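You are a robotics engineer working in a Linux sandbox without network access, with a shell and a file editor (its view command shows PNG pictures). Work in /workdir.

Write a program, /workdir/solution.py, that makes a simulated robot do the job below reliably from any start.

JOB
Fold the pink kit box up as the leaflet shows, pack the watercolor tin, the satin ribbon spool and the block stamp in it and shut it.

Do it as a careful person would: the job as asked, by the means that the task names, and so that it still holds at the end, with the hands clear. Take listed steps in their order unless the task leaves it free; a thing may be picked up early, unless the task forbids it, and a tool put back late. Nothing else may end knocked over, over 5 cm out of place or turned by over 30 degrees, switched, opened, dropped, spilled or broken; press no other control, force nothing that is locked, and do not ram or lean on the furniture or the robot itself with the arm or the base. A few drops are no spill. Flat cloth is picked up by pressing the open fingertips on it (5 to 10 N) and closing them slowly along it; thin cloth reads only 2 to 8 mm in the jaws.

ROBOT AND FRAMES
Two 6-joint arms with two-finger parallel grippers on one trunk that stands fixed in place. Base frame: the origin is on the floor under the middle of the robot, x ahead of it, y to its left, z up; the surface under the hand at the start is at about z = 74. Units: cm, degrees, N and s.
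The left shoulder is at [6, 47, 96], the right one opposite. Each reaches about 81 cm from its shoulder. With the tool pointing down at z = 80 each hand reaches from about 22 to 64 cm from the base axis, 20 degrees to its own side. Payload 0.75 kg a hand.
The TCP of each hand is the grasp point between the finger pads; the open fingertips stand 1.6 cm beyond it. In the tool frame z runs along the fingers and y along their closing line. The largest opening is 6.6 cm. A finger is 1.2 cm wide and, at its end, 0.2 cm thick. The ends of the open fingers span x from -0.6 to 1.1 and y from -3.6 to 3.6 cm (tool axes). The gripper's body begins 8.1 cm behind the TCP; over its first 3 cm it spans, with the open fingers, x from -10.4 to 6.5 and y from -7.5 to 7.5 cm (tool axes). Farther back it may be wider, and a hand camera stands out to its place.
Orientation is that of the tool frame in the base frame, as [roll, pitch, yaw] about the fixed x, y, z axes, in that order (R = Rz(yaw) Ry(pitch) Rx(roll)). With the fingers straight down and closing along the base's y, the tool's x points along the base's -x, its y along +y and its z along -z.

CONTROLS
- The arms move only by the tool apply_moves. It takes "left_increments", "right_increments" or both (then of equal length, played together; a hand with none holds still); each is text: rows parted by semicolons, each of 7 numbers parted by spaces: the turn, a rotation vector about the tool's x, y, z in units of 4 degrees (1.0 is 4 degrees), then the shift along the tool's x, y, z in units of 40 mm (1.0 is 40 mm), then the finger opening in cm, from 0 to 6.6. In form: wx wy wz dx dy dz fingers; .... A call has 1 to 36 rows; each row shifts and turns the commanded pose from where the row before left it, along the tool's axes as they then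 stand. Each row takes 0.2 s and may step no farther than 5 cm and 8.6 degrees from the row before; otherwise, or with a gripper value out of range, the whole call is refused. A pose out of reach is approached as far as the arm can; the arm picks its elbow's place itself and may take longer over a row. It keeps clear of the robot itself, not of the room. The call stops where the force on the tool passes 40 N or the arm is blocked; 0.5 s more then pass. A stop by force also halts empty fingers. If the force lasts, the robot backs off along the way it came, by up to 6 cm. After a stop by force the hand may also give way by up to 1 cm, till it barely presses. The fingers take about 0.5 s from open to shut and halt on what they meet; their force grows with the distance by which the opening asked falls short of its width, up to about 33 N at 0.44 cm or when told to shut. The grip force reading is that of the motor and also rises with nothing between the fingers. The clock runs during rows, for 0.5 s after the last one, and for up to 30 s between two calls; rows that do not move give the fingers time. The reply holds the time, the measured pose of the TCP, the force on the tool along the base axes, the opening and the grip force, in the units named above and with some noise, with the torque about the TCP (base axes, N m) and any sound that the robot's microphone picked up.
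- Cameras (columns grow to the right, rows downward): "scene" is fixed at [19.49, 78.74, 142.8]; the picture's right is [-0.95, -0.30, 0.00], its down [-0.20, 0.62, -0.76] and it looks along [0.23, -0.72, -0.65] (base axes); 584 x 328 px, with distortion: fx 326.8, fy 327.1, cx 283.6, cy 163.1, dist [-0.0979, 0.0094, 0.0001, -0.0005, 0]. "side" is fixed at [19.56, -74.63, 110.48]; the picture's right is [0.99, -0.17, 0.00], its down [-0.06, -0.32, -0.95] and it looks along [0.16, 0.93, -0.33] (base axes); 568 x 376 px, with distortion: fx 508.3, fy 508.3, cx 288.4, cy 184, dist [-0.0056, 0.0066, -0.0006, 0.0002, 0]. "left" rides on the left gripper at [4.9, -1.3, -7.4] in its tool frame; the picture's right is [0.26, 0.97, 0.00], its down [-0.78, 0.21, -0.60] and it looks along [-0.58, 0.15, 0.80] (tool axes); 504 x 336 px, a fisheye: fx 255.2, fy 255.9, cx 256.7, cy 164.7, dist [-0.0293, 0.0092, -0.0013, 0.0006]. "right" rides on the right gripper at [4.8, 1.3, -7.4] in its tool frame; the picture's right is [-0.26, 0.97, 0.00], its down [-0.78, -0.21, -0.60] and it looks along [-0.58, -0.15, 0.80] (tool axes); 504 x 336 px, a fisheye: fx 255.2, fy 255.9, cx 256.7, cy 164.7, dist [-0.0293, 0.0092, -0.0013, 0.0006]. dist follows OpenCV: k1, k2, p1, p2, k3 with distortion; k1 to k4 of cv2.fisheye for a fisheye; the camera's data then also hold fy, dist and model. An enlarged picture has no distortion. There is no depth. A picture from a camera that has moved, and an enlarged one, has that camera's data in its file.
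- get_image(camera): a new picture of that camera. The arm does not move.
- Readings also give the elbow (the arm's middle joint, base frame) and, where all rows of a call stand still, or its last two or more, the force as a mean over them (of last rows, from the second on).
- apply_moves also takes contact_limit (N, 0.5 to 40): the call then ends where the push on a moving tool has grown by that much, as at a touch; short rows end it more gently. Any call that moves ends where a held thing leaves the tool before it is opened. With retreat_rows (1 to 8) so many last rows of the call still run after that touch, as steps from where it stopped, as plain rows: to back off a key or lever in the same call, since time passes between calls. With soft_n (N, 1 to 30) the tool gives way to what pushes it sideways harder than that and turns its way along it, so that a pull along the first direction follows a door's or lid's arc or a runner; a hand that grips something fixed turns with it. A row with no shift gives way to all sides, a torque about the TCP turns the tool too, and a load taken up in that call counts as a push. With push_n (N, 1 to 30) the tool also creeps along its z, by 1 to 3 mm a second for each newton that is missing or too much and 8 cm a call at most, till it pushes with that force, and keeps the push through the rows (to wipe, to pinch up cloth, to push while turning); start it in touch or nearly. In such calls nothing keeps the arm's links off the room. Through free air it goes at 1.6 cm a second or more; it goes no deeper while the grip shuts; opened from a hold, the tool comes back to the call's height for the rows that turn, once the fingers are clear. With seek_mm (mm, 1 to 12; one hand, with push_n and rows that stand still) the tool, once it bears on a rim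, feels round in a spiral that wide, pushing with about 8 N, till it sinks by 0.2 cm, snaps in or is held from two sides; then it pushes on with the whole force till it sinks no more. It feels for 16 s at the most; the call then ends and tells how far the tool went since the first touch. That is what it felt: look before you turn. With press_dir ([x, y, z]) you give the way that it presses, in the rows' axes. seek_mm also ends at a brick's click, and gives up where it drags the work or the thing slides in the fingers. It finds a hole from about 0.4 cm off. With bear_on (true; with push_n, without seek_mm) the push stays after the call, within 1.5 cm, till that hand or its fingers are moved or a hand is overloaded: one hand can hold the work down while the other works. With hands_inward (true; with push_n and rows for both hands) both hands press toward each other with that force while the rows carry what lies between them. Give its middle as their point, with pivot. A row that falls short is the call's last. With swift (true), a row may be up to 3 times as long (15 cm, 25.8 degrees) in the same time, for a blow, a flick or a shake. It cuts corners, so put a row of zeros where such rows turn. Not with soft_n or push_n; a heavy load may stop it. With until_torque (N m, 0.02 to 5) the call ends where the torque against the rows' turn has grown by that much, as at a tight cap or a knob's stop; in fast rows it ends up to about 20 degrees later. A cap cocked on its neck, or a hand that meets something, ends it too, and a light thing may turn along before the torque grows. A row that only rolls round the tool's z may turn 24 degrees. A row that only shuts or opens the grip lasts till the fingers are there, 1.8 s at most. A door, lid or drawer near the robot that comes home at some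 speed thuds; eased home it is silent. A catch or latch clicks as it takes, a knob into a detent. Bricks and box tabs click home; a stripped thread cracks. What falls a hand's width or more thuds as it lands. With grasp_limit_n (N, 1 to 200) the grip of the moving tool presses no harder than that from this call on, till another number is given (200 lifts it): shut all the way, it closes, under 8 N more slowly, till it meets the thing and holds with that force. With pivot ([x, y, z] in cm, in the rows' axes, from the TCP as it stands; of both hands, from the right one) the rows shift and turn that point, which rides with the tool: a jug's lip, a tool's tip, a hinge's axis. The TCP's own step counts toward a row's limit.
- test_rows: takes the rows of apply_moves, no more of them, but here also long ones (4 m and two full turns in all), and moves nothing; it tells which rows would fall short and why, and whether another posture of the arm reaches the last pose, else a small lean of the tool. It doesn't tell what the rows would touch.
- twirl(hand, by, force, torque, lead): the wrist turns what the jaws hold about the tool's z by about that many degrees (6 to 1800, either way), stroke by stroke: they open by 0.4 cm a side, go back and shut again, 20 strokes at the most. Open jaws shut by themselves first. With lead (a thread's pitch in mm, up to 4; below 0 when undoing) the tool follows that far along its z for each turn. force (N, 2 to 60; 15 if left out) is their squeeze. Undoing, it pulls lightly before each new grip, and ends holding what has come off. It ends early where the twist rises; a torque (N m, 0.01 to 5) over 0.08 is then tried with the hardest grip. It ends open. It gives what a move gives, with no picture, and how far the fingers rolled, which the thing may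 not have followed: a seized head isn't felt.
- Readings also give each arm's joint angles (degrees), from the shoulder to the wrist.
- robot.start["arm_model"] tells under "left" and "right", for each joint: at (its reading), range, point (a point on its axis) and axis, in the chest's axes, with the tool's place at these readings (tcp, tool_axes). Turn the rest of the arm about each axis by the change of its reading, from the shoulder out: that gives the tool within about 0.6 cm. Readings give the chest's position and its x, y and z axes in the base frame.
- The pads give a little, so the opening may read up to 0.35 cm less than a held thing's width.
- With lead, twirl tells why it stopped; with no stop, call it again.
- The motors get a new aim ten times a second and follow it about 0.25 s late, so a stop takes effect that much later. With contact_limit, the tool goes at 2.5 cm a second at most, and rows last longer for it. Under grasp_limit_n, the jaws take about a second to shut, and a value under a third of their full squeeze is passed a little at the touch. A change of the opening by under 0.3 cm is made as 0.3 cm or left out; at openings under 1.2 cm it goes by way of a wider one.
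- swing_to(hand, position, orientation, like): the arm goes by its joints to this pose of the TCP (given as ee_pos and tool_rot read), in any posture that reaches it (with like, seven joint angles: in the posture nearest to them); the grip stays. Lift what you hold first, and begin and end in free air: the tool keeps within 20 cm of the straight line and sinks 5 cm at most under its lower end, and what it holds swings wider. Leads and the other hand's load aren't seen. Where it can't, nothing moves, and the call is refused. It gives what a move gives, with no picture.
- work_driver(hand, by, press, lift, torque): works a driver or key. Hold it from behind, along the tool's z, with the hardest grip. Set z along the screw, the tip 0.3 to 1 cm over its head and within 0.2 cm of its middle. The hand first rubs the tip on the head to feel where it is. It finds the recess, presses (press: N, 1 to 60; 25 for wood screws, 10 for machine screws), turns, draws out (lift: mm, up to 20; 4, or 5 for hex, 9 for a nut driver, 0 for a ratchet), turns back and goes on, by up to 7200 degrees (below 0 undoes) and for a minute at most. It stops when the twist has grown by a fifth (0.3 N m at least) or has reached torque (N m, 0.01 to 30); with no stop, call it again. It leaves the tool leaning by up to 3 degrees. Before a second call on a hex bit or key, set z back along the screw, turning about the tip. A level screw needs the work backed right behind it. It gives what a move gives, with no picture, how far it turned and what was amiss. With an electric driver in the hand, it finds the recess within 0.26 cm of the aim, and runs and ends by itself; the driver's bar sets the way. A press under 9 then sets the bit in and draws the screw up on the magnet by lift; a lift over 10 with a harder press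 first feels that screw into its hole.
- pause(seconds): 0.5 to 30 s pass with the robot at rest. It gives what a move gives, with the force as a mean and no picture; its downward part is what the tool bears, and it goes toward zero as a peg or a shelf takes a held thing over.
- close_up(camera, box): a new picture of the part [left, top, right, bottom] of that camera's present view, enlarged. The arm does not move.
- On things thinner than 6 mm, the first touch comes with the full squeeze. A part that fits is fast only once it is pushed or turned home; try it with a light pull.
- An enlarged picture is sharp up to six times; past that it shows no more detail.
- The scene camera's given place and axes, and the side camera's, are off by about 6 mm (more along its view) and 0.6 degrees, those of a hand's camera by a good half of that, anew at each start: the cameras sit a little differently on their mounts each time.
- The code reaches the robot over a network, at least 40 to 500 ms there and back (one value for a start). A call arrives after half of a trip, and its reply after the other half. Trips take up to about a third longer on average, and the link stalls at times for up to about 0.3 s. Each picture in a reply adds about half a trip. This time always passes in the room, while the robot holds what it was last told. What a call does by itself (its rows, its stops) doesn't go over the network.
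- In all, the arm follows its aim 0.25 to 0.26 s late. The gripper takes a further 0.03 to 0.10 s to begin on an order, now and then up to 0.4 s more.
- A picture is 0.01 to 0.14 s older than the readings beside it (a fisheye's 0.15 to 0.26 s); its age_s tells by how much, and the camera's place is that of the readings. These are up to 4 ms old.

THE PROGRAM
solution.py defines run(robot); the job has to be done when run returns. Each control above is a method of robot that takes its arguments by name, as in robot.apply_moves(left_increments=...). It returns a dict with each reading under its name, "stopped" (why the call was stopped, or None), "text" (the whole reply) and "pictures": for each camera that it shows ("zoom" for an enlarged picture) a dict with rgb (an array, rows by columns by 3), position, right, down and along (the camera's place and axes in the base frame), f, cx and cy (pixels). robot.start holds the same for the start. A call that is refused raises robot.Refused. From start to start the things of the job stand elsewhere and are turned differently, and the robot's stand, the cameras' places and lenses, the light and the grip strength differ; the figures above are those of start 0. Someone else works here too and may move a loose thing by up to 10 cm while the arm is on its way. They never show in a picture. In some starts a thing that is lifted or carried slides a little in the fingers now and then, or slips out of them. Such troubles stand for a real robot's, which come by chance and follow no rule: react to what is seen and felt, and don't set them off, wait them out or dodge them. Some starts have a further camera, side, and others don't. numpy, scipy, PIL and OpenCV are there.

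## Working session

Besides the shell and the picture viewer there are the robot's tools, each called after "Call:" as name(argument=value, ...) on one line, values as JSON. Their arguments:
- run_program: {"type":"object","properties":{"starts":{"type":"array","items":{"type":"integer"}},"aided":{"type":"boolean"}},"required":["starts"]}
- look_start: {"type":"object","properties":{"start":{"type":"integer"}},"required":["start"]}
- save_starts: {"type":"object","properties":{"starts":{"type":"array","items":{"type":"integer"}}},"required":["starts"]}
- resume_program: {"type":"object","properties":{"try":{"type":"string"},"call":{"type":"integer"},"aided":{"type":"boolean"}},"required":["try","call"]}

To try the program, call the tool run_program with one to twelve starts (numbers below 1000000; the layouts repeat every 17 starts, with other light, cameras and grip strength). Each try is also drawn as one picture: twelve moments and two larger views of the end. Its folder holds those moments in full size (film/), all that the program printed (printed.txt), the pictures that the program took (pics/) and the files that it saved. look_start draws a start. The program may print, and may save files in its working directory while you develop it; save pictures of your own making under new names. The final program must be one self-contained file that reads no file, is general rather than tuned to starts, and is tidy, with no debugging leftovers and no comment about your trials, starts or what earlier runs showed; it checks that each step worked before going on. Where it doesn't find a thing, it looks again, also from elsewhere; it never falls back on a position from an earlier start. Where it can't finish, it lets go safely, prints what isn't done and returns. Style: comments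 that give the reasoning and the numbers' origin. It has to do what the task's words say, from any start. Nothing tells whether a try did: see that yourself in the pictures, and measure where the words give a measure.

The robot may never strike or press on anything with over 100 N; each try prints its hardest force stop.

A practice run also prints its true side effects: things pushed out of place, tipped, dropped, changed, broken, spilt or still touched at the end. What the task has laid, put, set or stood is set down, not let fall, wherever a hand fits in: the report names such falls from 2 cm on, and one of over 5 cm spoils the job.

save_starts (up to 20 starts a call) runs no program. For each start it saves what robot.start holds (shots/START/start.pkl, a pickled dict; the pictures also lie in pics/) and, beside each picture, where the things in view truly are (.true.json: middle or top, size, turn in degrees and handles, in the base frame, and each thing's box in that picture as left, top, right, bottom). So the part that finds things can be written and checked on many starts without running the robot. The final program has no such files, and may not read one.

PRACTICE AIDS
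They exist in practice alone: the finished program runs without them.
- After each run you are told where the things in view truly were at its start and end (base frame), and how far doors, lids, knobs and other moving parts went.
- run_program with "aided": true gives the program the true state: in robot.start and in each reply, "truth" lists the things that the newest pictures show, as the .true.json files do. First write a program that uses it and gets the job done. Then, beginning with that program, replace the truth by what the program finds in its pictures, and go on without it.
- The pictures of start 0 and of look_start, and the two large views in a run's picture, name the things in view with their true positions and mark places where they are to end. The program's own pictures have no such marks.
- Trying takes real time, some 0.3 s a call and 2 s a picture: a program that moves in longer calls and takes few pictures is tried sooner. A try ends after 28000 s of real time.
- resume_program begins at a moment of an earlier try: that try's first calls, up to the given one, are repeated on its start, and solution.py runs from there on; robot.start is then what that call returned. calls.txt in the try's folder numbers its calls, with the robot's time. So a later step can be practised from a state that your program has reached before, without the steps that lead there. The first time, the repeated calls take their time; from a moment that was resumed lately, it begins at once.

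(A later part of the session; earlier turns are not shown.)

```bash
cd /workdir && ls && wc -l src/* && cmp solution.py keep/final_c.py && echo same
```

```text
build.sh
dev
go.sh
keep
m.sh
pics
runs
shots
solution.py
src
start0
   209 src/a_base.py
   103 src/b_model.py
   172 src/c_arm.py
   287 src/d_track.py
    79 src/d_x_things.py
   149 src/e_bot.py
   226 src/e_see.py
   470 src/f_fold.py
   219 src/g_pack.py
   276 src/h_job.py
  2190 total
same
```

```bash
cd /workdir && cat src/h_job.py
```

```text
# ---------------------------------------------------------------- the job

# Where the box lies for each part of the work: the narrow strip that both hands reach.
FOR_FOLDING = flat_pose(40, 5, TABLE_Z + HALF, 0)
FOR_PACKING = flat_pose(39.5, -3.5, TABLE_Z + HALF, 0)


class Job(Packer):
    def angle(self, name):
        return self.track.angles[name]

    def look_round(self):
        """Finds the blank, learns from it how the hands and cameras truly sit, and finds the things."""
        for side, arm in self.arms.items():
            mount = seat_camera(arm, self.first[side])
            if mount is not None:
                arm.mount = mount
        found = self.find_box(list(self.first.values()))
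        if found.share() < 0.5:
            self.rest(self.left, self.right)
            found = self.find_box([self.picture(name) for name in self.first])
        if found.share() < 0.5:
            raise Trouble("the box is not to be found")
        self.adopt(found)
        self.rest(self.left, self.right)
        self.see(self.left, self.right)
        for arm, v in ((self.left, 4), (self.right, -10)):
            for height, swing in ((16, -50), (9, 0), (12, 50)):
                if self.look_at(arm, apply(self.track.box, (0, v, 0)), height, swing):
                    self.see(arm)
            self.rest(arm)
        self.survey(SIZE)

    def calibrate(self):
        """Looks at the blank from postures like those of the work: position, fingers, closing line."""
        left = (((-4, 16, 16), (0, 0, -1), (0, 1, 0)), ((2, 14, 10), (0.3, -0.3, -1), (-1, 0.5, 0)),
                ((-6, 22, 12), (-0.3, 0.1, -1), (0, 1, 0)), ((-2, 14, 10), (0.1, -0.4, -1), (1, 0.1, 0)))
        right = (((-6, -14, 16), (0, 0.2, -1), (0, 1, 0)), ((-4, -14, 10), (0, 0.3, -1), (1, 0.5, 0)),
                 ((0, -12, 12), (0.3, 0.5, -1), (0, 1, 0)), ((-2, -12, 10), (0.1, 0.4, -1), (-1, 0.1, 0)))
        for pair in zip(left, right):
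            self.play(*[Path(arm).to(self.at(p, vec(*z), vec(*y))).wait(1)
                        for arm, (p, z, y) in zip((self.left, self.right), pair)])
            self.see(self.left, self.right)

    def lay_out(self, off=0.0, within=1.0):
        """Draws the blank to its place, or that much farther off. It takes two fingertips far apart to turn it."""
        place = shifted(FOR_FOLDING, off * X)
        for _ in range(8):
            start, goal = self.track.box, place
            cm, deg = gap_between(start, place)
            v = -3 if self.angle("front") > 5 else -12 if self.angle("inner") > 5 else -17.5     # on what is still flat
            spots = {self.left: vec(0, 21, HALF), self.right: vec(0, v, HALF)}
            if any(self.pressing(arm, apply(start, spot), apply(goal, spot)) is None for arm, spot in spots.items()):
                spots, goal = {self.left: vec(0, 5, HALF)}, shifted(start, 0.6 * (goal - start)[:3, 3])
            self.clear_way([blend(start, goal, s) for s in np.linspace(0, 1, 7)] + [FOR_FOLDING])
            if cm < within and deg < 3.5 * within:
                return
            self.rest(*[arm for arm in self.arms.values() if arm not in spots or abs(arm.wish[1, 3]) < 15])
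            self.slide(goal, spots)
            self.see(*spots)
        raise Trouble("the blank does not slide to its place")

    def bend(self, arm, name, least, move, *arguments):
        """Makes a move, and once more if need be, till its fold is seen to stay at the least angle."""
        for _ in range(2):
            before = self.angle(name)
            if before < least:
                self.tries[name] += 1
                move(arm, name, *arguments)
                self.see(arm, **{name: (min(before, 0) - 7, least + 15)})
        if self.angle(name) < least:
            raise Trouble("the fold %s does not stay" % name)

    def make_ready(self):
        self.lay_out(-1)
        self.rest(self.left, self.right)
        self.calibrate()

    def break_creases(self):
        """The far side is at the end of the left hand's reach, and the near one close to the arms' platform."""
        def pinch(arm, name, off, *how):
            self.lay_out(off, within=1 if arm is self.left else 2.5)
            self.make_room(self.right if arm is self.left else self.left)
            self.pinch_up(arm, name, *how)
        self.bend(self.left, "sideR", 12, pinch, -1, 6, leaning(12, Y), X, 40)
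        self.bend(self.left, "sideL", 12, pinch, 0.5, 4, leaning(8, Y), X, 40)
        self.bend(self.right, "inner", 12, pinch, 0.5, -1.8, leaning(18, -X), Y, 46)     # the rim takes 10 degrees

    def sides(self):
        self.lay_out()
        self.make_room(self.left)
        self.hold(self.right, (0, -5.5), 27)
        for name in ("sideR", "sideL"):
            self.bend(self.left, name, 84, self.fold_over, 4, leaning(22, Y), X, 157)
        self.make_room(self.left)
        self.let_go(self.right)

    def make_room(self, arm):
        s = 1 if arm is self.left else -1
        self.play(Path(arm).over(self.at((-2, s * 18, 14), leaning(20, s * Y), self.closing(arm)), 14))

    def front_ears(self):
        self.lay_out()
        self.make_room(self.right)
        self.hold(self.left, (0, 5), 33)
        for name in ("frontearR", "frontearL"):
            self.bend(self.right, name, 80, self.fold_ear)

    def judge_roll(self):
        """The rolled wall is pink before pink, which leaves its three folds vague. But only a few
        states can come about: upright, sprung back after the whole roll or a part, or not rolled."""
        self.make_room(self.right)
        views, fits = self.see(self.right, front=(30, 90)), []
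        for state in ((90, 72, 107), (51, 48, 66), (51, 38, 25), (43, 2, 18)):
            guess = self.track.copy()
            for name, angle in zip(("front", "rim", "inner"), state):
                guess.expect_fold(name, angle, 3)
            fits.append(guess.fitted(views))
        self.adopt(max(fits, key=Tracker.score))

    def front_wall(self):
        if not self.left.touching:
            self.lay_out(within=3)
            self.make_room(self.right)
            self.hold(self.left, (0, 5), 33)
        for name in ("sideL", "sideR", "frontearL", "frontearR", "inner"):      # the wall will hide the ears
            del self.tries[name]
        self.bend(self.right, "front", 33, lambda arm, _: self.raise_front(arm))
        for _ in range(4):
            if self.tries["roll"]:
                self.judge_roll()
            if self.angle("front") < 80:
                self.heard = ""
                if self.angle("rim") < 20:
                    self.break_rim(self.right)
                self.roll_in(self.right)
            else:
                self.play(Path(self.right).over(self.astride(1.2, 7.5), 9, gap=3.4).to(self.astride(1.2, 1.2), 6), free=False)
            self.tries["roll"] += 1
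            self.work_tabs(self.right)
            self.press_rim(self.right)
            if "click" in self.heard:
                break
        else:
            raise Trouble("the tabs do not click home")
        for name in HINGES:
            if name.startswith(("side", "front", "rim", "inner")):
                self.track.expect_fold(name, {"rim": 84, "inner": 95.5}.get(name, 90), LOCKED)
                del self.tries[name]
        self.let_go(self.left)

    def take_box(self, goal):
        if not self.right.touching:
            self.rest(self.left)
            self.hold_front(self.right)
        for _ in range(3):
            cm, deg = gap_between(self.track.box, goal)
            if cm < 0.8 and deg < 3:
                break
            self.carry(self.right, goal)
            self.see(self.left)

    def back_ears(self):
        self.take_box(FOR_FOLDING)
        for name in ("backearR", "backearL"):
            self.bend(self.left, name, 78, self.fold_ear)

    def lift_lid(self):
        self.bend(self.left, "back", 24, lambda arm, _: self.raise_back(arm, self.right, 17.8 if self.angle("flap") < 15 else 11.5))

    def bend_lid_parts(self):
        self.take_box(FOR_FOLDING)
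        self.lift_lid()
        for name in ("wingL", "wingR"):
            self.bend(self.left, name, 30, self.bend_wing)
        self.bend(self.left, "flap", 40, lambda arm, _: self.bend_flap(arm))

    def crease_wings(self):
        """A wing under 89 degrees would land on its side wall when the lid shuts, so both are measured
        from between them. The arm gives more when it pushes the near one than when it pulls the far one."""
        folds = {"wingR": 158, "wingL": 163}
        self.take_box(FOR_FOLDING)
        self.play(Path(self.right).to(self.right.wish, push=-20 * Z, rows=3), free=False)
        for name, fold in folds.items():
            self.bend(self.left, name, 85, self.fold_over, 2.1, leaning(0, Y), X, fold)
        for name in folds:
            self.track.expect_fold(name, self.angle(name), 4)
        self.look_at(self.left, apply(self.track.box, (0, 21, 0)), 12, -55)
        self.see(self.left)
        self.note("measured", "wings", self.angle("wingR"), self.angle("wingL"))
        for name, fold in folds.items():
            if self.angle(name) < 90:
                self.fold_over(self.left, name, 2.1, leaning(0, Y), X, fold + 3)
                self.see(self.left)

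    def crease_wings_anew(self):
        """The lid goes back onto the table for it."""
        self.withdraw()
        self.see(self.left, self.right, back=(22, 78), lid=(0, 42))
        self.lower_back(self.right)
        self.rest(self.right)
        self.see(self.left, self.right, back=(0, 42), lid=(0, 28))
        self.take_box(FOR_FOLDING)
        self.play(Path(self.left).over(self.at((0, 19, 6), -Z, X), 14, gap=0).by(-5.8 * Z, 4).wait(10).by(10 * Z))
        self.track.expect_fold("lid", 0, 2)
        for name in ("wingL", "wingR"):
            self.track.expect_fold(name, 82, 3)
        self.crease_wings()

    def open_for_packing(self):
        if self.angle("back") < 24:
            self.take_box(FOR_FOLDING)
            self.lift_lid()
            self.play(Path(self.left).by(10 * Z))
        self.take_box(FOR_PACKING)
        self.play(Path(self.right).to(self.right.wish, rows=2).grip(3, 3).by(7 * Z))
        self.see(self.left, self.right)

    def fill(self):
        for name in sorted(PACKED, key=lambda name: name in self.beyond_reach):
            if name not in self.packed:
                self.pack(name)

    def shut(self):
        def ajar():
            return 180 - self.angle("back") - self.angle("lid")
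        self.see(self.left, self.right)
        self.tries["lid"] += 1
        if ajar() < 15:
            self.press_lid(self.right)
        else:
            cm, deg = gap_between(self.track.box, FOR_PACKING)
            if cm > 2.5 or deg > 8 or self.angle("back") < 24:
                self.open_for_packing()
            if not self.shut_lid(self.left, self.right):
                self.crease_wings_anew()
                raise Trouble("a wing has landed on its side wall")
        self.rest(self.left, self.right)
        for name in ("back", "lid", "flap", "wingL", "wingR"):
            self.track.expect_fold(name, 90, 2)
        self.see(self.left, self.right, lid=(30, 90))
        if ajar() > 3:
            raise Trouble("the lid does not stay shut")

    def steps(self):
        return [("find the box and the things", self.look_round), ("lay the blank out", self.make_ready),
                ("break the creases", self.break_creases),
                ("fold the sides up", self.sides), ("fold the front ears in", self.front_ears),
                ("roll the front wall in", self.front_wall), ("fold the back ears in", self.back_ears),
                ("bend the wings and the flap", self.bend_lid_parts), ("crease the wings", self.crease_wings),
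                ("raise the back wall", self.open_for_packing), ("pack the things", self.fill),
                ("shut the lid", self.shut)]

    def attempt(self, step):
        """After a mishap the hands clear away, the box is measured anew, and the step goes on
        from what is seen to be done."""
        for tries in range(6):
            if (not tries or self.went_well(self.take_stock)) and self.went_well(step):
                return True
            self.withdraw()
        return False

    def take_stock(self):
        """Any fold that has been begun, or that of a move cut short, may be other than expected."""
        if self.things:
            self.see(self.left, self.right, **{name: (-49, 105) for name in HINGES if name in self.tries})


def run(robot):
    job = Job(robot)
    steps = job.steps()
    while steps and job.attempt(steps[0][1]):
        steps.pop(0)
    print("Not done: " + "; ".join(what for what, _ in steps) if steps else "The box is packed and shut.")
```

```bash
cd /workdir && cat src/d_track.py src/e_see.py
```

```text
# ---------------------------------------------------------------- finding the box in pictures

TABLE_Z = 74.0      # from the robot's description
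LOCKED = 0.01       # how well the angle of a fold is known that the tabs hold fast
PINK = 0.085        # a tint halfway between the table's and the box's


def sample(image, px):
    return map_coordinates(image, [px[..., 1], px[..., 0]], order=int(image.dtype != bool), mode="nearest")


def peak(values, offsets):
    """For each row the offset and height of its highest inner value, refined by a parabola."""
    k, i = values[:, 1:-1].argmax(1) + 1, np.arange(len(values))
    a, b, c = values[i, k - 1], values[i, k], values[i, k + 1]
    fine = np.clip(0.5 * (a - c) / np.minimum(a - 2 * b + c, -1e-6), -1, 1)
    return offsets[k] + fine * (offsets[1] - offsets[0]), b


def image_normals(project, pts, along, outward):
    px = project(pts)
    t, o = project(pts + 0.03 * along) - px, project(pts + 0.03 * outward) - px
    n = np.stack([t[:, 1], -t[:, 0]], 1)
    n /= np.maximum(np.linalg.norm(n, axis=1, keepdims=True), 1e-9)
    return px, n * np.where((n * o).sum(1) < 0, -1, 1)[:, None]


def seat_camera(arm, pic):
    """The camera's error on its mount, from the outline of the open fingers; None if unclear."""
    pts, along, out = [], [], []
    for s in (-1, 1):
        # The fingers' outline as this camera sees it: outer edge, end edge, inner edge (tool frame).
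        for a, b, o, n in (((0.87, 3.71, 1.3), (1.33, 4.62, -0.9), Z, 10), ((0.62, 3.307, 1.6), (0.04, 3.307, 1.6), Z, 6),
                           ((-0.29, 3.35, 1.2), (-1.58, 3.7, -2.4), -Y, 12)):
            a, b = vec(*a) * (1, s, 1), vec(*b) * (1, s, 1)
            pts += list(np.linspace(a, b, n))
            along += [unit(b - a)] * n
            out += [o * (1, s, 1)] * n
    pts, along, out = map(np.array, (pts, along, out))
    grey = cv2.GaussianBlur(pic.rgb.astype(np.float32).mean(2), (0, 0), 0.7)
    seat = inv(arm.read) @ pic.pose
    x = np.zeros(6)
    for reach in (30, 25, 15, 8, 4, 3):
        px, n = image_normals(lambda p: pic.project(p, nudged(seat, x)), pts, along, out)
        s = np.arange(-reach - 1, reach + 1.01, 0.5)
        prof = sample(grey, px[:, None] + n[:, None] * s[:, None])
        d, step = peak(prof[:, 4:] - prof[:, :-4], s[2:-2])
        ok, c = step > 15, max(reach / 2, 1.5)

        def residuals(x):
            e = (((pic.project(pts, nudged(seat, x)) - px) * n).sum(1) - d)[ok] / 0.5
            return np.r_[np.sign(e) * c * np.sqrt(np.log1p((e / c) ** 2)), x / vec(.35, .35, .35, .3, .3, .3)]
        x = least_squares(residuals, x).x
    good = np.sum(np.abs(residuals(x)[:-6]) < 1)
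    return nudged(seat, x) @ inv(seat) if good > 0.75 * len(pts) else None


def ancestors(name):
    return [] if name == "floor" else ancestors(PANELS[name].parent) + [name]


MOVED_BY = np.array([[h in ancestors(n) for h in HINGES] for n in PANELS], float)


class View(Picture):
    """A picture with its camera's name, the arm's posture, and what is pink or robot in it."""

    def __init__(self, data, name, arm=None):
        super().__init__(data)
        self.name = name
        if arm:
            self.read, self.basis = arm.read, arm.offset_basis(arm.q)
        self.classify()

    def classify(self):
        rgb = cv2.GaussianBlur(self.rgb.astype(np.float32), (0, 0), 0.7)
        bright = rgb.max(2)
        level = np.percentile(bright, 85)
        # Magenta against green: near 0 for wood, grey and black, and linear in a blur's mix.
        self.pink = (rgb[..., 0] + rgb[..., 2]) / 2 - rgb[..., 1]
        smooth = cv2.GaussianBlur(rgb, (0, 0), 1.5)
        dark = (bright < 0.3 * level) | ((bright < 0.6 * level) & (np.ptp(smooth, axis=2) < 0.25 * bright))
        self.robot = cv2.dilate(cv2.morphologyEx(dark.astype(np.uint8), cv2.MORPH_OPEN, np.ones((7, 7))), np.ones((5, 5))) > 0
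        self.wood = (smooth[..., 1] - smooth[..., 2] > 0.13 * bright) & ~self.robot
        tint = self.pink / (bright + 20)
        self.tint = tint - (np.median(tint[self.wood]) if self.wood.mean() > 0.02 else -0.03)     # the table's is 0

    def plan(self, image, pose, T, lo, hi, step):
        """An image of this view laid on the xy plane of frame T (rows: y), and where that is in sight."""
        gx, gy = np.meshgrid(np.arange(lo[0], hi[0], step), np.arange(lo[1], hi[1], step))
        px = self.project(apply(T, np.stack([gx, gy, 0 * gx], -1)), pose).astype(np.float32)
        return cv2.remap(image, px[..., 0], px[..., 1], cv2.INTER_LINEAR), self.inside(px, 1)


class Edges:
    """The places in a view where, by the model, pink ends: at a cut edge or at a fold's skyline."""

    def __init__(self, view, pose, box, angles):
        self.view, self.pose, self.box, self.frames = view, pose, box, panel_frames(angles)
        panel, face = EDGE_PANEL, EDGE_FACE
        R = np.array([(box @ self.frames[n])[:3, :3] for n in PANELS])[panel]
        out, normal = np.einsum("nij,nj->ni", R, EDGE_NORMAL), R[:, :, 2]
        W = apply(box, place(self.frames, panel, EDGE_POINT))
        sight = W - pose[:3, 3]
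        distance = np.linalg.norm(sight, axis=1)
        sight /= distance[:, None]
        across = np.cross(np.cross(out, normal), sight)
        across /= np.maximum(np.linalg.norm(across, axis=1, keepdims=True), 1e-6)
        # The bare edge of the board isn't pink: where it shows, both its sides are ends of pink.
        bare = (face != 0) & ((out * sight).sum(1) < 0)
        way = np.where(bare[:, None], -face[:, None] * normal, out)
        across *= np.sign((across * way).sum(1))[:, None]
        W += HALF * np.where((face == 0)[:, None], across, face[:, None] * normal)
        px = view.project(W, pose)
        moves = np.stack([view.project(W + 0.02 * a, pose) - px for a in np.eye(3)], 1) / 0.02
        t = np.einsum("nij,ni->nj", moves, np.cross(out, normal))
        n = np.c_[t[:, 1], -t[:, 0]] / np.maximum(np.linalg.norm(t, axis=1, keepdims=True), 1e-9)
        n *= np.sign(np.einsum("nij,ni,nj->n", moves, across, n))[:, None]
        g = np.einsum("nij,nj->ni", moves, n)       # pixels across the edge for a cm
        width = 2 * HALF * np.abs((g * normal).sum(1)) * bare
        ok = view.inside(px, 4) & ((face * (normal * sight).sum(1) <= 0) | (width > 2))
        i = np.flatnonzero(ok)
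        scale = np.linalg.norm(g[i], axis=1)

        def depth(d):
            rays = view.rays(px[i] + n[i] * d[:, None], inv(box) @ pose)
            return first_panel(self.frames, apply(inv(box), pose[:3, 3]), rays)
        inner = depth(-np.maximum(2.5, np.where(face[i] == 0, 0.3, 0.08) * scale))
        outer = depth(np.maximum(2.5, 0.1 * scale))
        ok[i] = np.isfinite(inner) & (inner > distance[i] - 1) & (
            np.isinf(outer) | ((width[i] > 2.5) & (outer > distance[i] - 1)))
        ok &= ~view.robot[tuple(np.clip(px[:, ::-1], 0, (view.h - 1, view.w - 1)).astype(int).T)]
        self.panel, self.W, self.px, self.n, self.g = panel[ok], W[ok], px[ok], n[ok], g[ok]
        self.sd = np.hypot(0.4, 0.03 * np.linalg.norm(self.g, axis=1))

    def find(self, reach):
        """For each place the offset (pixels) of the best end of pink within reach, and if there is one."""
        most = np.ceil(reach.max(initial=3)) + 3
        s = np.arange(-most, most + 0.01, 0.5)
        q = self.px[:, None] + self.n[:, None] * s[:, None]
        pink, tint, free = (sample(im, q) for im in (self.view.pink, self.view.tint, ~self.view.robot))
        end = (tint[:, :-8] > PINK) & (tint[:, 8:] < 0.7 * tint[:, :-8]) & free[:, 4:-4]
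        off = s[4:-4] / reach[:, None]
        drop = pink[:, 2:-6] - pink[:, 6:-2]
        i = np.arange(len(drop))
        k = (drop * end * (np.abs(off) <= 1) * (1 - 0.6 * off ** 2))[:, 1:-1].argmax(1) + 1
        near = np.clip(k[:, None] + np.arange(-2, 3), 0, drop.shape[1] - 1)
        d, height = peak(drop[i[:, None], near], np.arange(-1, 1.1, 0.5))
        return s[4:-4][k] + d, end[i, k] & (np.abs(off[i, k]) <= 1) & (height > 4)

    def match(self, cov):
        """Offsets of the edges found, with their weights and their change with camera, box and folds."""
        def turned(point):
            return np.radians(np.cross(self.W - point, self.g))
        hinges = [(self.box @ self.frames[h], PANELS[h]) for h in HINGES]
        folds = np.array([turned(apply(T, p.hinge)) @ (T[:3, :3] @ p.axis) for T, p in hinges]).T
        J = np.hstack([-self.g, -turned(self.pose[:3, 3]), self.g, turned(self.box[:3, 3]), folds * MOVED_BY[self.panel]])
        d, found = self.find(np.clip(2.5 * np.sqrt(np.einsum("ij,jk,ik->i", J, cov, J)) + 3 * self.sd + 1, 0, 45))
        self.met = found & (np.abs(d) < 3 * self.sd)
        return J[found], d[found], self.sd[found] ** -2


def box_frame(b):
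    return frame(from_rotvec((b[3], b[4], 0)) @ rot(Z, b[5]), b[:3])


class Tracker:
    """One Kalman filter over the arms' offsets, the fixed cameras' errors, the box and its folds."""

    def __init__(self, arms):
        self.arms = arms
        parts = [("left", Arm.OFFSET_SD), ("right", Arm.OFFSET_SD), ("scene", [0.7] * 3 + [0.5] * 3),
                 ("side", [0.7] * 3 + [0.5] * 3), ("box", [2, 2, 0.03, 0.02, 0.02, 4]), ("folds", [0.1] * len(HINGES))]
        self.at, n = {}, 0
        for name, sd in parts:
            self.at[name] = slice(n, n + len(sd))
            n += len(sd)
        self.x = np.zeros(n)
        self.x[self.at["box"].start + 2] = TABLE_Z + HALF
        self.cov = np.diag(np.concatenate([sd for _, sd in parts]) ** 2)
        self.panel, self.met = np.zeros(0, int), np.zeros(0, bool)      # the last fit's edge places

    def copy(self):
        other = copy.copy(self)
        other.x, other.cov = self.x.copy(), self.cov.copy()
        return other

    @property
    def box(self):
        return box_frame(self.x[self.at["box"]])

    @property
    def angles(self):
        return dict(zip(HINGES, self.x[self.at["folds"]]))

    def reset(self, i, value, sd):
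        self.cov[i, :] = self.cov[:, i] = 0
        self.x[i], self.cov[i, i] = value, sd ** 2

    def expect_fold(self, name, angle, sd):
        self.reset(self.at["folds"].start + HINGES.index(name), angle, sd)

    def loosen(self, cm=0.8, deg=2.5):
        """Between two looks the box may have slid, and its bent creases may have crept."""
        i = np.r_[self.at["box"].start + np.array([0, 1, 5]), self.at["folds"]]
        creeps = (np.abs(self.x[i[3:]]) > 3) & (self.cov[i[3:], i[3:]] > (2 * LOCKED) ** 2)
        self.cov[i, i] += np.r_[cm, cm, deg, 1.0 * creeps] ** 2

    def corners(self):
        frames = panel_frames(self.angles)
        return np.vstack([apply(self.box @ frames[n], np.c_[p.outline, 0 * p.outline[:, 0]]) for n, p in PANELS.items()])

    def camera(self, view):
        """A view's true pose, how it changes with the state, and what no model explains (sd)."""
        H, at = np.zeros((6, len(self.x))), self.at[view.name]
        if view.name in self.arms:
            tool = nudged(view.read, view.basis @ self.x[at])
            pose = tool @ self.arms[view.name].mount @ inv(view.read) @ view.pose
            H[:, at] = carried(pose[:3, 3] - tool[:3, 3]) @ view.basis
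            return pose, H, [0.05] * 3 + [0.12] * 3
        H[:, at] = np.eye(6)
        return nudged(view.pose, self.x[at]), H, [0.01] * 6

    def place_box(self, pose, cm, deg):
        i = self.at["box"].start
        for k, value, sd in ((0, pose[0, 3], cm), (1, pose[1, 3], cm), (5, yaw_of(pose), deg)):
            self.reset(i + k, value, sd)

    def fitted(self, views, rounds=6):
        """A copy whose model edges are fitted to these views."""
        poses, H, sd = zip(*[self.camera(view) for view in views])
        rest, n = np.eye(len(self.x))[self.at["box"].start:], 6 * len(views)
        H = np.vstack([*H, rest])
        S = H @ self.cov @ H.T + np.diag(np.concatenate([*sd, np.zeros(len(rest))]) ** 2)
        z0 = np.r_[np.zeros(n), rest @ self.x]
        z, Si, C = z0.copy(), np.linalg.inv(S), S
        picks = [np.eye(len(z))[np.r_[i:i + 6, n:len(z)]] for i in range(0, n, 6)]      # each view's unknowns
        for k in range(rounds):
            wide = S * 0.25 ** k        # the search narrows as the fit settles
            box, angles = box_frame(z[n:n + 6]), dict(zip(HINGES, z[n + 6:]))
            edges = [Edges(view, nudged(pose, P[:6] @ z), box, angles) for view, pose, P in zip(views, poses, picks)]
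            J, d, w = zip(*[e.match(P @ (wide + 0.1 * C) @ P.T) for e, P in zip(edges, picks)])
            J, d, w = np.vstack([j @ P for j, P in zip(J, picks)]), np.concatenate(d), np.concatenate(w)
            scale, step = 1 + 0.15 * ((J @ wide) * J).sum(1) * w, np.zeros(len(z))
            for _ in range(4):
                # Cauchy weights; neighbours share their errors, so each counts as a quarter.
                rw = w / (1 + (d - J @ step) ** 2 * w / (2 * scale)) * 0.25
                C = np.linalg.inv(Si + (J.T * rw) @ J)
                step = C @ ((J.T * rw) @ d - Si @ (z - z0))
            z += step
        new, K = self.copy(), self.cov @ H.T @ Si
        new.x += K @ (z - z0)
        new.cov -= K @ (S - C) @ K.T
        new.panel, new.met = np.concatenate([e.panel for e in edges]), np.concatenate([e.met for e in edges])
        return new

    def share(self, fold=None):
        """How many of the edge places in sight the fit has met: of all, or of those that a fold moves."""
        met = self.met if fold is None else self.met[MOVED_BY[self.panel, HINGES.index(fold)] > 0]
        return met.sum() / max(len(met), 40 if fold is None else 8)

    def score(self):
        return self.met.sum() - 0.7 * (~self.met).sum()

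    def search(self, view, near=None):
        """Where on the table the box's outline covers most pink and has least around it: pose, score."""
        pose, step, lo = self.camera(view)[0], 0.5, vec(-15, -55)
        plane = frame(p=(0, 0, TABLE_Z + 2 * HALF))
        tint = np.clip(view.tint / PINK - 1, -1, 1) * ~view.robot
        tint, seen = view.plan(tint.astype(np.float32), pose, plane, lo, (105, 95), step)
        tint, best = tint * seen, (None, 0)
        frames = panel_frames(self.angles)
        at = self.box[:3, 3] if near else vec(42, 15, TABLE_Z)
        for yaw in yaw_of(self.box) + np.arange(-near, near + 1, 2) if near else np.arange(-180, 180, 4):
            shape = np.zeros((160, 160), np.uint8)
            for n, p in PANELS.items():
                rays = apply(flat_pose(*at, yaw) @ frames[n], np.c_[p.outline, 0 * p.outline[:, 0]]) - pose[:3, 3]
                cast = pose[:3, 3] + rays * (plane[2, 3] - pose[2, 3]) / np.minimum(rays[:, 2:], -1)
                cv2.fillPoly(shape, [np.round(((cast - at)[:, :2] / step + 80) * 8).astype(np.int32)], 1, shift=3)
            template = 2.0 * shape - cv2.dilate(shape, np.ones((13, 13)))
            fit = cv2.matchTemplate(tint, template.astype(np.float32), cv2.TM_CCORR) / np.abs(template).sum()
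            _, score, _, corner = cv2.minMaxLoc(fit)
            if score > best[1]:
                best = flat_pose(*lo + (vec(*corner) + 80) * step, TABLE_Z + HALF, yaw), score
        return best


# ---------------------------------------------------------------- looking

SURE = 0.66         # a thing's print scores over 0.7 from close by; wood, box and leaflet under 0.6
MAP_LO, MAP_HI = (15, -60), (85, 40)        # the part of the base's plane that the right hand reaches


def footprint(name, pose):
    """Points round a thing's foot."""
    ring = np.array([(*cis(a), 0) for a in range(0, 360, 15)])
    if name != SPOOL:
        ring /= np.abs(ring).max(1, keepdims=True)
    return apply(pose, ring * SIZE[name] / 2)


def distance_to(name, pose, points):
    """The level distance of each point from a thing."""
    half = vec(*SIZE[name][:2]) / 2
    r = half[0] if name == SPOOL else 0
    return np.linalg.norm(np.maximum(np.abs(apply(inv(pose), points)[..., :2]) - half + r, 0), axis=-1) - r


class Watcher(Bot):
    def __init__(self, robot):
        super().__init__(robot)
        self.fixed = [name for name in self.first if name not in self.arms]
        self.things = {}
        self.table = np.zeros(np.subtract(MAP_HI, MAP_LO)[::-1])      # votes for table top, a cm a cell

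    def adopt(self, track):
        self.track = track
        for side, arm in self.arms.items():
            arm.offsets = track.x[track.at[side]].copy()

    def find_box(self, views, near=None):
        """The best fit that starts from where any one view shows the box's outline."""
        fits = [self.track.fitted(views)] if near else []
        for pose, score in (self.track.search(view, near) for view in views):
            if score > 0.35 and all(gap_between(pose, f.box)[0] > 1.5 for f in fits):
                guess = self.track.copy()
                guess.place_box(pose, 1.5, 3)
                fits.append(guess.fitted(views))
        return max(fits, key=Tracker.score, default=self.track)

    def see(self, *arms, **doubts):
        """Measures box and folds with the fixed cameras and these hands'. doubts names folds that
        may not have come out as expected, each with the range in which it may be."""
        around = np.vstack([self.track.corners() + d for d in (3 * X, -3 * X, 3 * Y, -3 * Y, 4 * Z)])
        views = [self.zoom(name, around) for name in self.fixed] + [self.picture(arm.side) for arm in arms]
        self.track.loosen()
        best = self.track.fitted(views)
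        if best.share() < 0.7:
            views += [self.picture(name) for name in self.fixed]
            best = self.find_box(views, near=40)
        prior = self.track.copy()
        for name, (lo, hi) in doubts.items():
            for angle in np.arange(lo, hi + 1, 14):
                guess = prior.copy()
                guess.place_box(best.box, 0.8, 2.5)
                guess.expect_fold(name, angle, 6)
                guess = guess.fitted(views)
                if guess.score() > best.score() + 4:
                    best = guess
            prior.expect_fold(name, best.angles[name], 5)
        self.seen(views, best)
        if best.share() < 0.5:
            raise Trouble("the box cannot be made out")
        self.adopt(best)
        return views

    def box_distance(self, point):
        """How far a point is beside or before the tray."""
        u, v, _ = apply(inv(self.track.box), point)
        return np.hypot(max(abs(u) - SIDE_U, 0), max(-WALL_V - v, 0))

    def walled_in(self, point):
        return self.track.angles["front"] > 45 and self.box_distance(point) == 0

    def look_at(self, arm, point, height=9.0, swing=0.0):
        """Brings a hand's camera to look at a point from the shoulder's side, or swing degrees round."""
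        way, _ = arm.way_to(point)
        for short, more in product((1 if self.walled_in(point) else 7, 14, 21, 28), (0, 30, -30, 60, -60)):
            sight = rot(Z, swing + more) @ way
            poses = [hand(point + height * Z - short * sight - height * np.tan(np.radians(lean)) * way,
                          leaning(lean, -way), np.cross(Z, sight)) for lean in (0, 10, 20, 30)]
            pose = min(poses, key=arm.strain)
            if arm.strain(pose) < np.inf and pose[0, 3] > 26:      # the arms' platform ends at x = 17
                self.play(Path(arm).over(pose, height + 2, gap=OPEN).wait(1))
                return True
        return False

    def rest(self, *arms):
        """Hands go up to their own sides, where their cameras still see the box."""
        paths = []
        for arm in arms:
            s = 1 if arm is self.left else -1
            pose = hand(vec(33, 3 + 26 * s, TABLE_Z + 19), leaning(10, s * Y), vec(s, 0.5, 0))
            if gap_between(arm.wish, pose)[0] > 1:
                paths.append(Path(arm).over(pose, 19, gap=OPEN).wait(1))
        if paths:
            self.play(*paths)

    def withdraw(self):
        """Both hands let go of what they touch, back away along their fingers and go to rest.
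        A holding hand goes last, since sprung card may cling to the other one's fingers."""
        def hold_on(arm):
            self.play(self.press_anew(arm), free=False)

        def back_away(arm):
            arm.give_up()
            p = Path(arm).grip(min(arm.opening + 1.5, OPEN), 3)
            self.play(p.to(arm.in_reach(p.pose @ frame(p=-7 * Z)), 6), grasp_limit_n=200)
        first, last = sorted(self.arms.values(), key=lambda arm: np.linalg.norm(arm.load))
        self.went_well(hold_on, last)
        self.went_well(back_away, first)
        self.went_well(back_away, last)
        for arm in sorted(self.arms.values(), key=lambda arm: -arm.wish[2, 3]):
            if not self.went_well(self.rest, arm):
                self.went_well(self.swing_home, arm)

    def went_well(self, action, *arguments):
        try:
            action(*arguments)
        except Exception as why:        # whatever has gone wrong, the hands must still be got clear
            print("Trouble:", why)
            return False
        return True

    def swing_home(self, arm):
        """Where no straight way leads out of a posture, the arm goes back to its first one."""
        start = self.robot.start
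        self.call("swing_to", hand=arm.side, position=start[arm.side + "_ee_pos"],
                  orientation=start[arm.side + "_tool_rot"], like=start[arm.side + "_joint angles"])
        arm.restart()
        arm.give_up()

    def nearer(self, point):
        """The hand that is to deal with a point; the other one makes room. A raised lid bars the left one."""
        arm = self.right if self.right.way_to(point)[1] < 73 or self.track.angles["back"] > 15 else self.left
        self.rest(self.left if arm is self.right else self.right)
        return arm

    def map_table(self, view):
        """Votes for what has the box's colour, or that of the wood between the hands; a wall's is paler."""
        layers = np.dstack([view.rgb, view.tint, view.robot]).astype(np.float32)
        plan, seen = view.plan(layers, self.track.camera(view)[0], frame(p=TABLE_Z * Z), MAP_LO, MAP_HI, 1)
        red, _, blue, tint, robot = np.moveaxis(plan, 2, 0)
        seen &= robot == 0
        warmth = (red - blue) / (red + blue + 1)
        y, x = np.indices(seen.shape) + np.array(MAP_LO)[::-1, None, None]
        between = seen & (tint < PINK) & (np.abs(x - 45) < 20) & (np.abs(y) < 25)
        if between.sum() > 50:
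            self.table += np.where((np.abs(warmth - np.median(warmth[between])) < 0.05) | (tint > PINK), 1, -1) * seen

    def on_table(self, points):
        """Whether these points are 2 cm or more within the table's edge. Things on it leave holes in the map."""
        top = cv2.morphologyEx(np.uint8(self.table > 0), cv2.MORPH_OPEN, np.ones((3, 3)))
        top = cv2.erode(cv2.morphologyEx(top, cv2.MORPH_CLOSE, np.ones((9, 9))), np.ones((5, 5)))
        return sample(top > 0, points[..., :2] - MAP_LO).all(-1)

    def candidates(self, name, views, foot, radius):
        """Where the views may show a thing, best first, but not on another: (score, pose)."""
        found = [m for view in views for m in find_thing(name, view, self.track.camera(view)[0], foot, radius)]
        others = [(n, T) for n, T in self.things.items() if n != name]
        found = [m for m in found if min(arm.way_to(m[1][:3, 3])[1] for arm in self.arms.values()) < 78]
        return sorted((m for m in found if all(distance_to(n, T, m[1][:3, 3]) > 0.3 for n, T in others)), key=lambda m: -m[0])

    def spot(self, name, arm, foot):
        """Takes a thing's pose from a hand's picture, if that shows it near foot."""
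        found = self.candidates(name, [self.picture(arm.side)], foot, 12)
        self.spotted(name, found)
        known = found and name in self.things and gap_between(found[0][1], self.things[name])[0] < 1.5
        if not found or found[0][0] < SURE - 0.1 * known:
            return False
        self.things[name] = found[0][1]
        return True

    def confirm(self, name, foot):
        """Looks at a place from close by, and anew if the thing shows beside it."""
        for _ in range(3):
            arm = self.nearer(foot)
            if not (self.look_at(arm, foot) and self.spot(name, arm, foot)):
                break
            foot, before = self.things[name][:3, 3], foot
            if np.linalg.norm(foot - before) < 4:
                return True
        self.things.pop(name, None)
        return False

    def survey(self, names):
        """Finds those things whose place is unknown: from high up and with the fixed cameras, then each from close by."""
        def missing():
            return [name for name in names if name not in self.things]
        middle = vec(48, -12, TABLE_Z)
        area = middle + np.array([(x, y, 0) for x in (-24, 24) for y in (-28, 28)])
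        for swing in (0, -35, 35):
            if not missing():
                break
            self.rest(self.left)
            views = []
            for x, y in ((42, -8), (60, -4), (60, -26), (42, -28)):
                if self.look_at(self.right, vec(x, y, TABLE_Z), 19, swing):
                    views.append(self.picture("right"))
                    self.map_table(views[-1])
            views += [self.zoom(name, area) for name in self.fixed] + [self.picture("left")]
            for name in missing():
                tried = []
                for score, pose in self.candidates(name, views, middle, 34):
                    if len(tried) < 4 and score > SURE - 0.1 and all(gap_between(pose, T)[0] > 6 for T in tried):
                        tried.append(pose)
                        if self.confirm(name, pose[:3, 3]):
                            break
        if missing():
            raise Trouble("the %s is not to be found" % " and the ".join(missing()))

    def locate(self, name):
        if name in self.things:
            self.confirm(name, self.things[name][:3, 3])
        self.survey([name])

    def seen(self, views, best):
        pass

    def spotted(self, name, found):
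        pass
```

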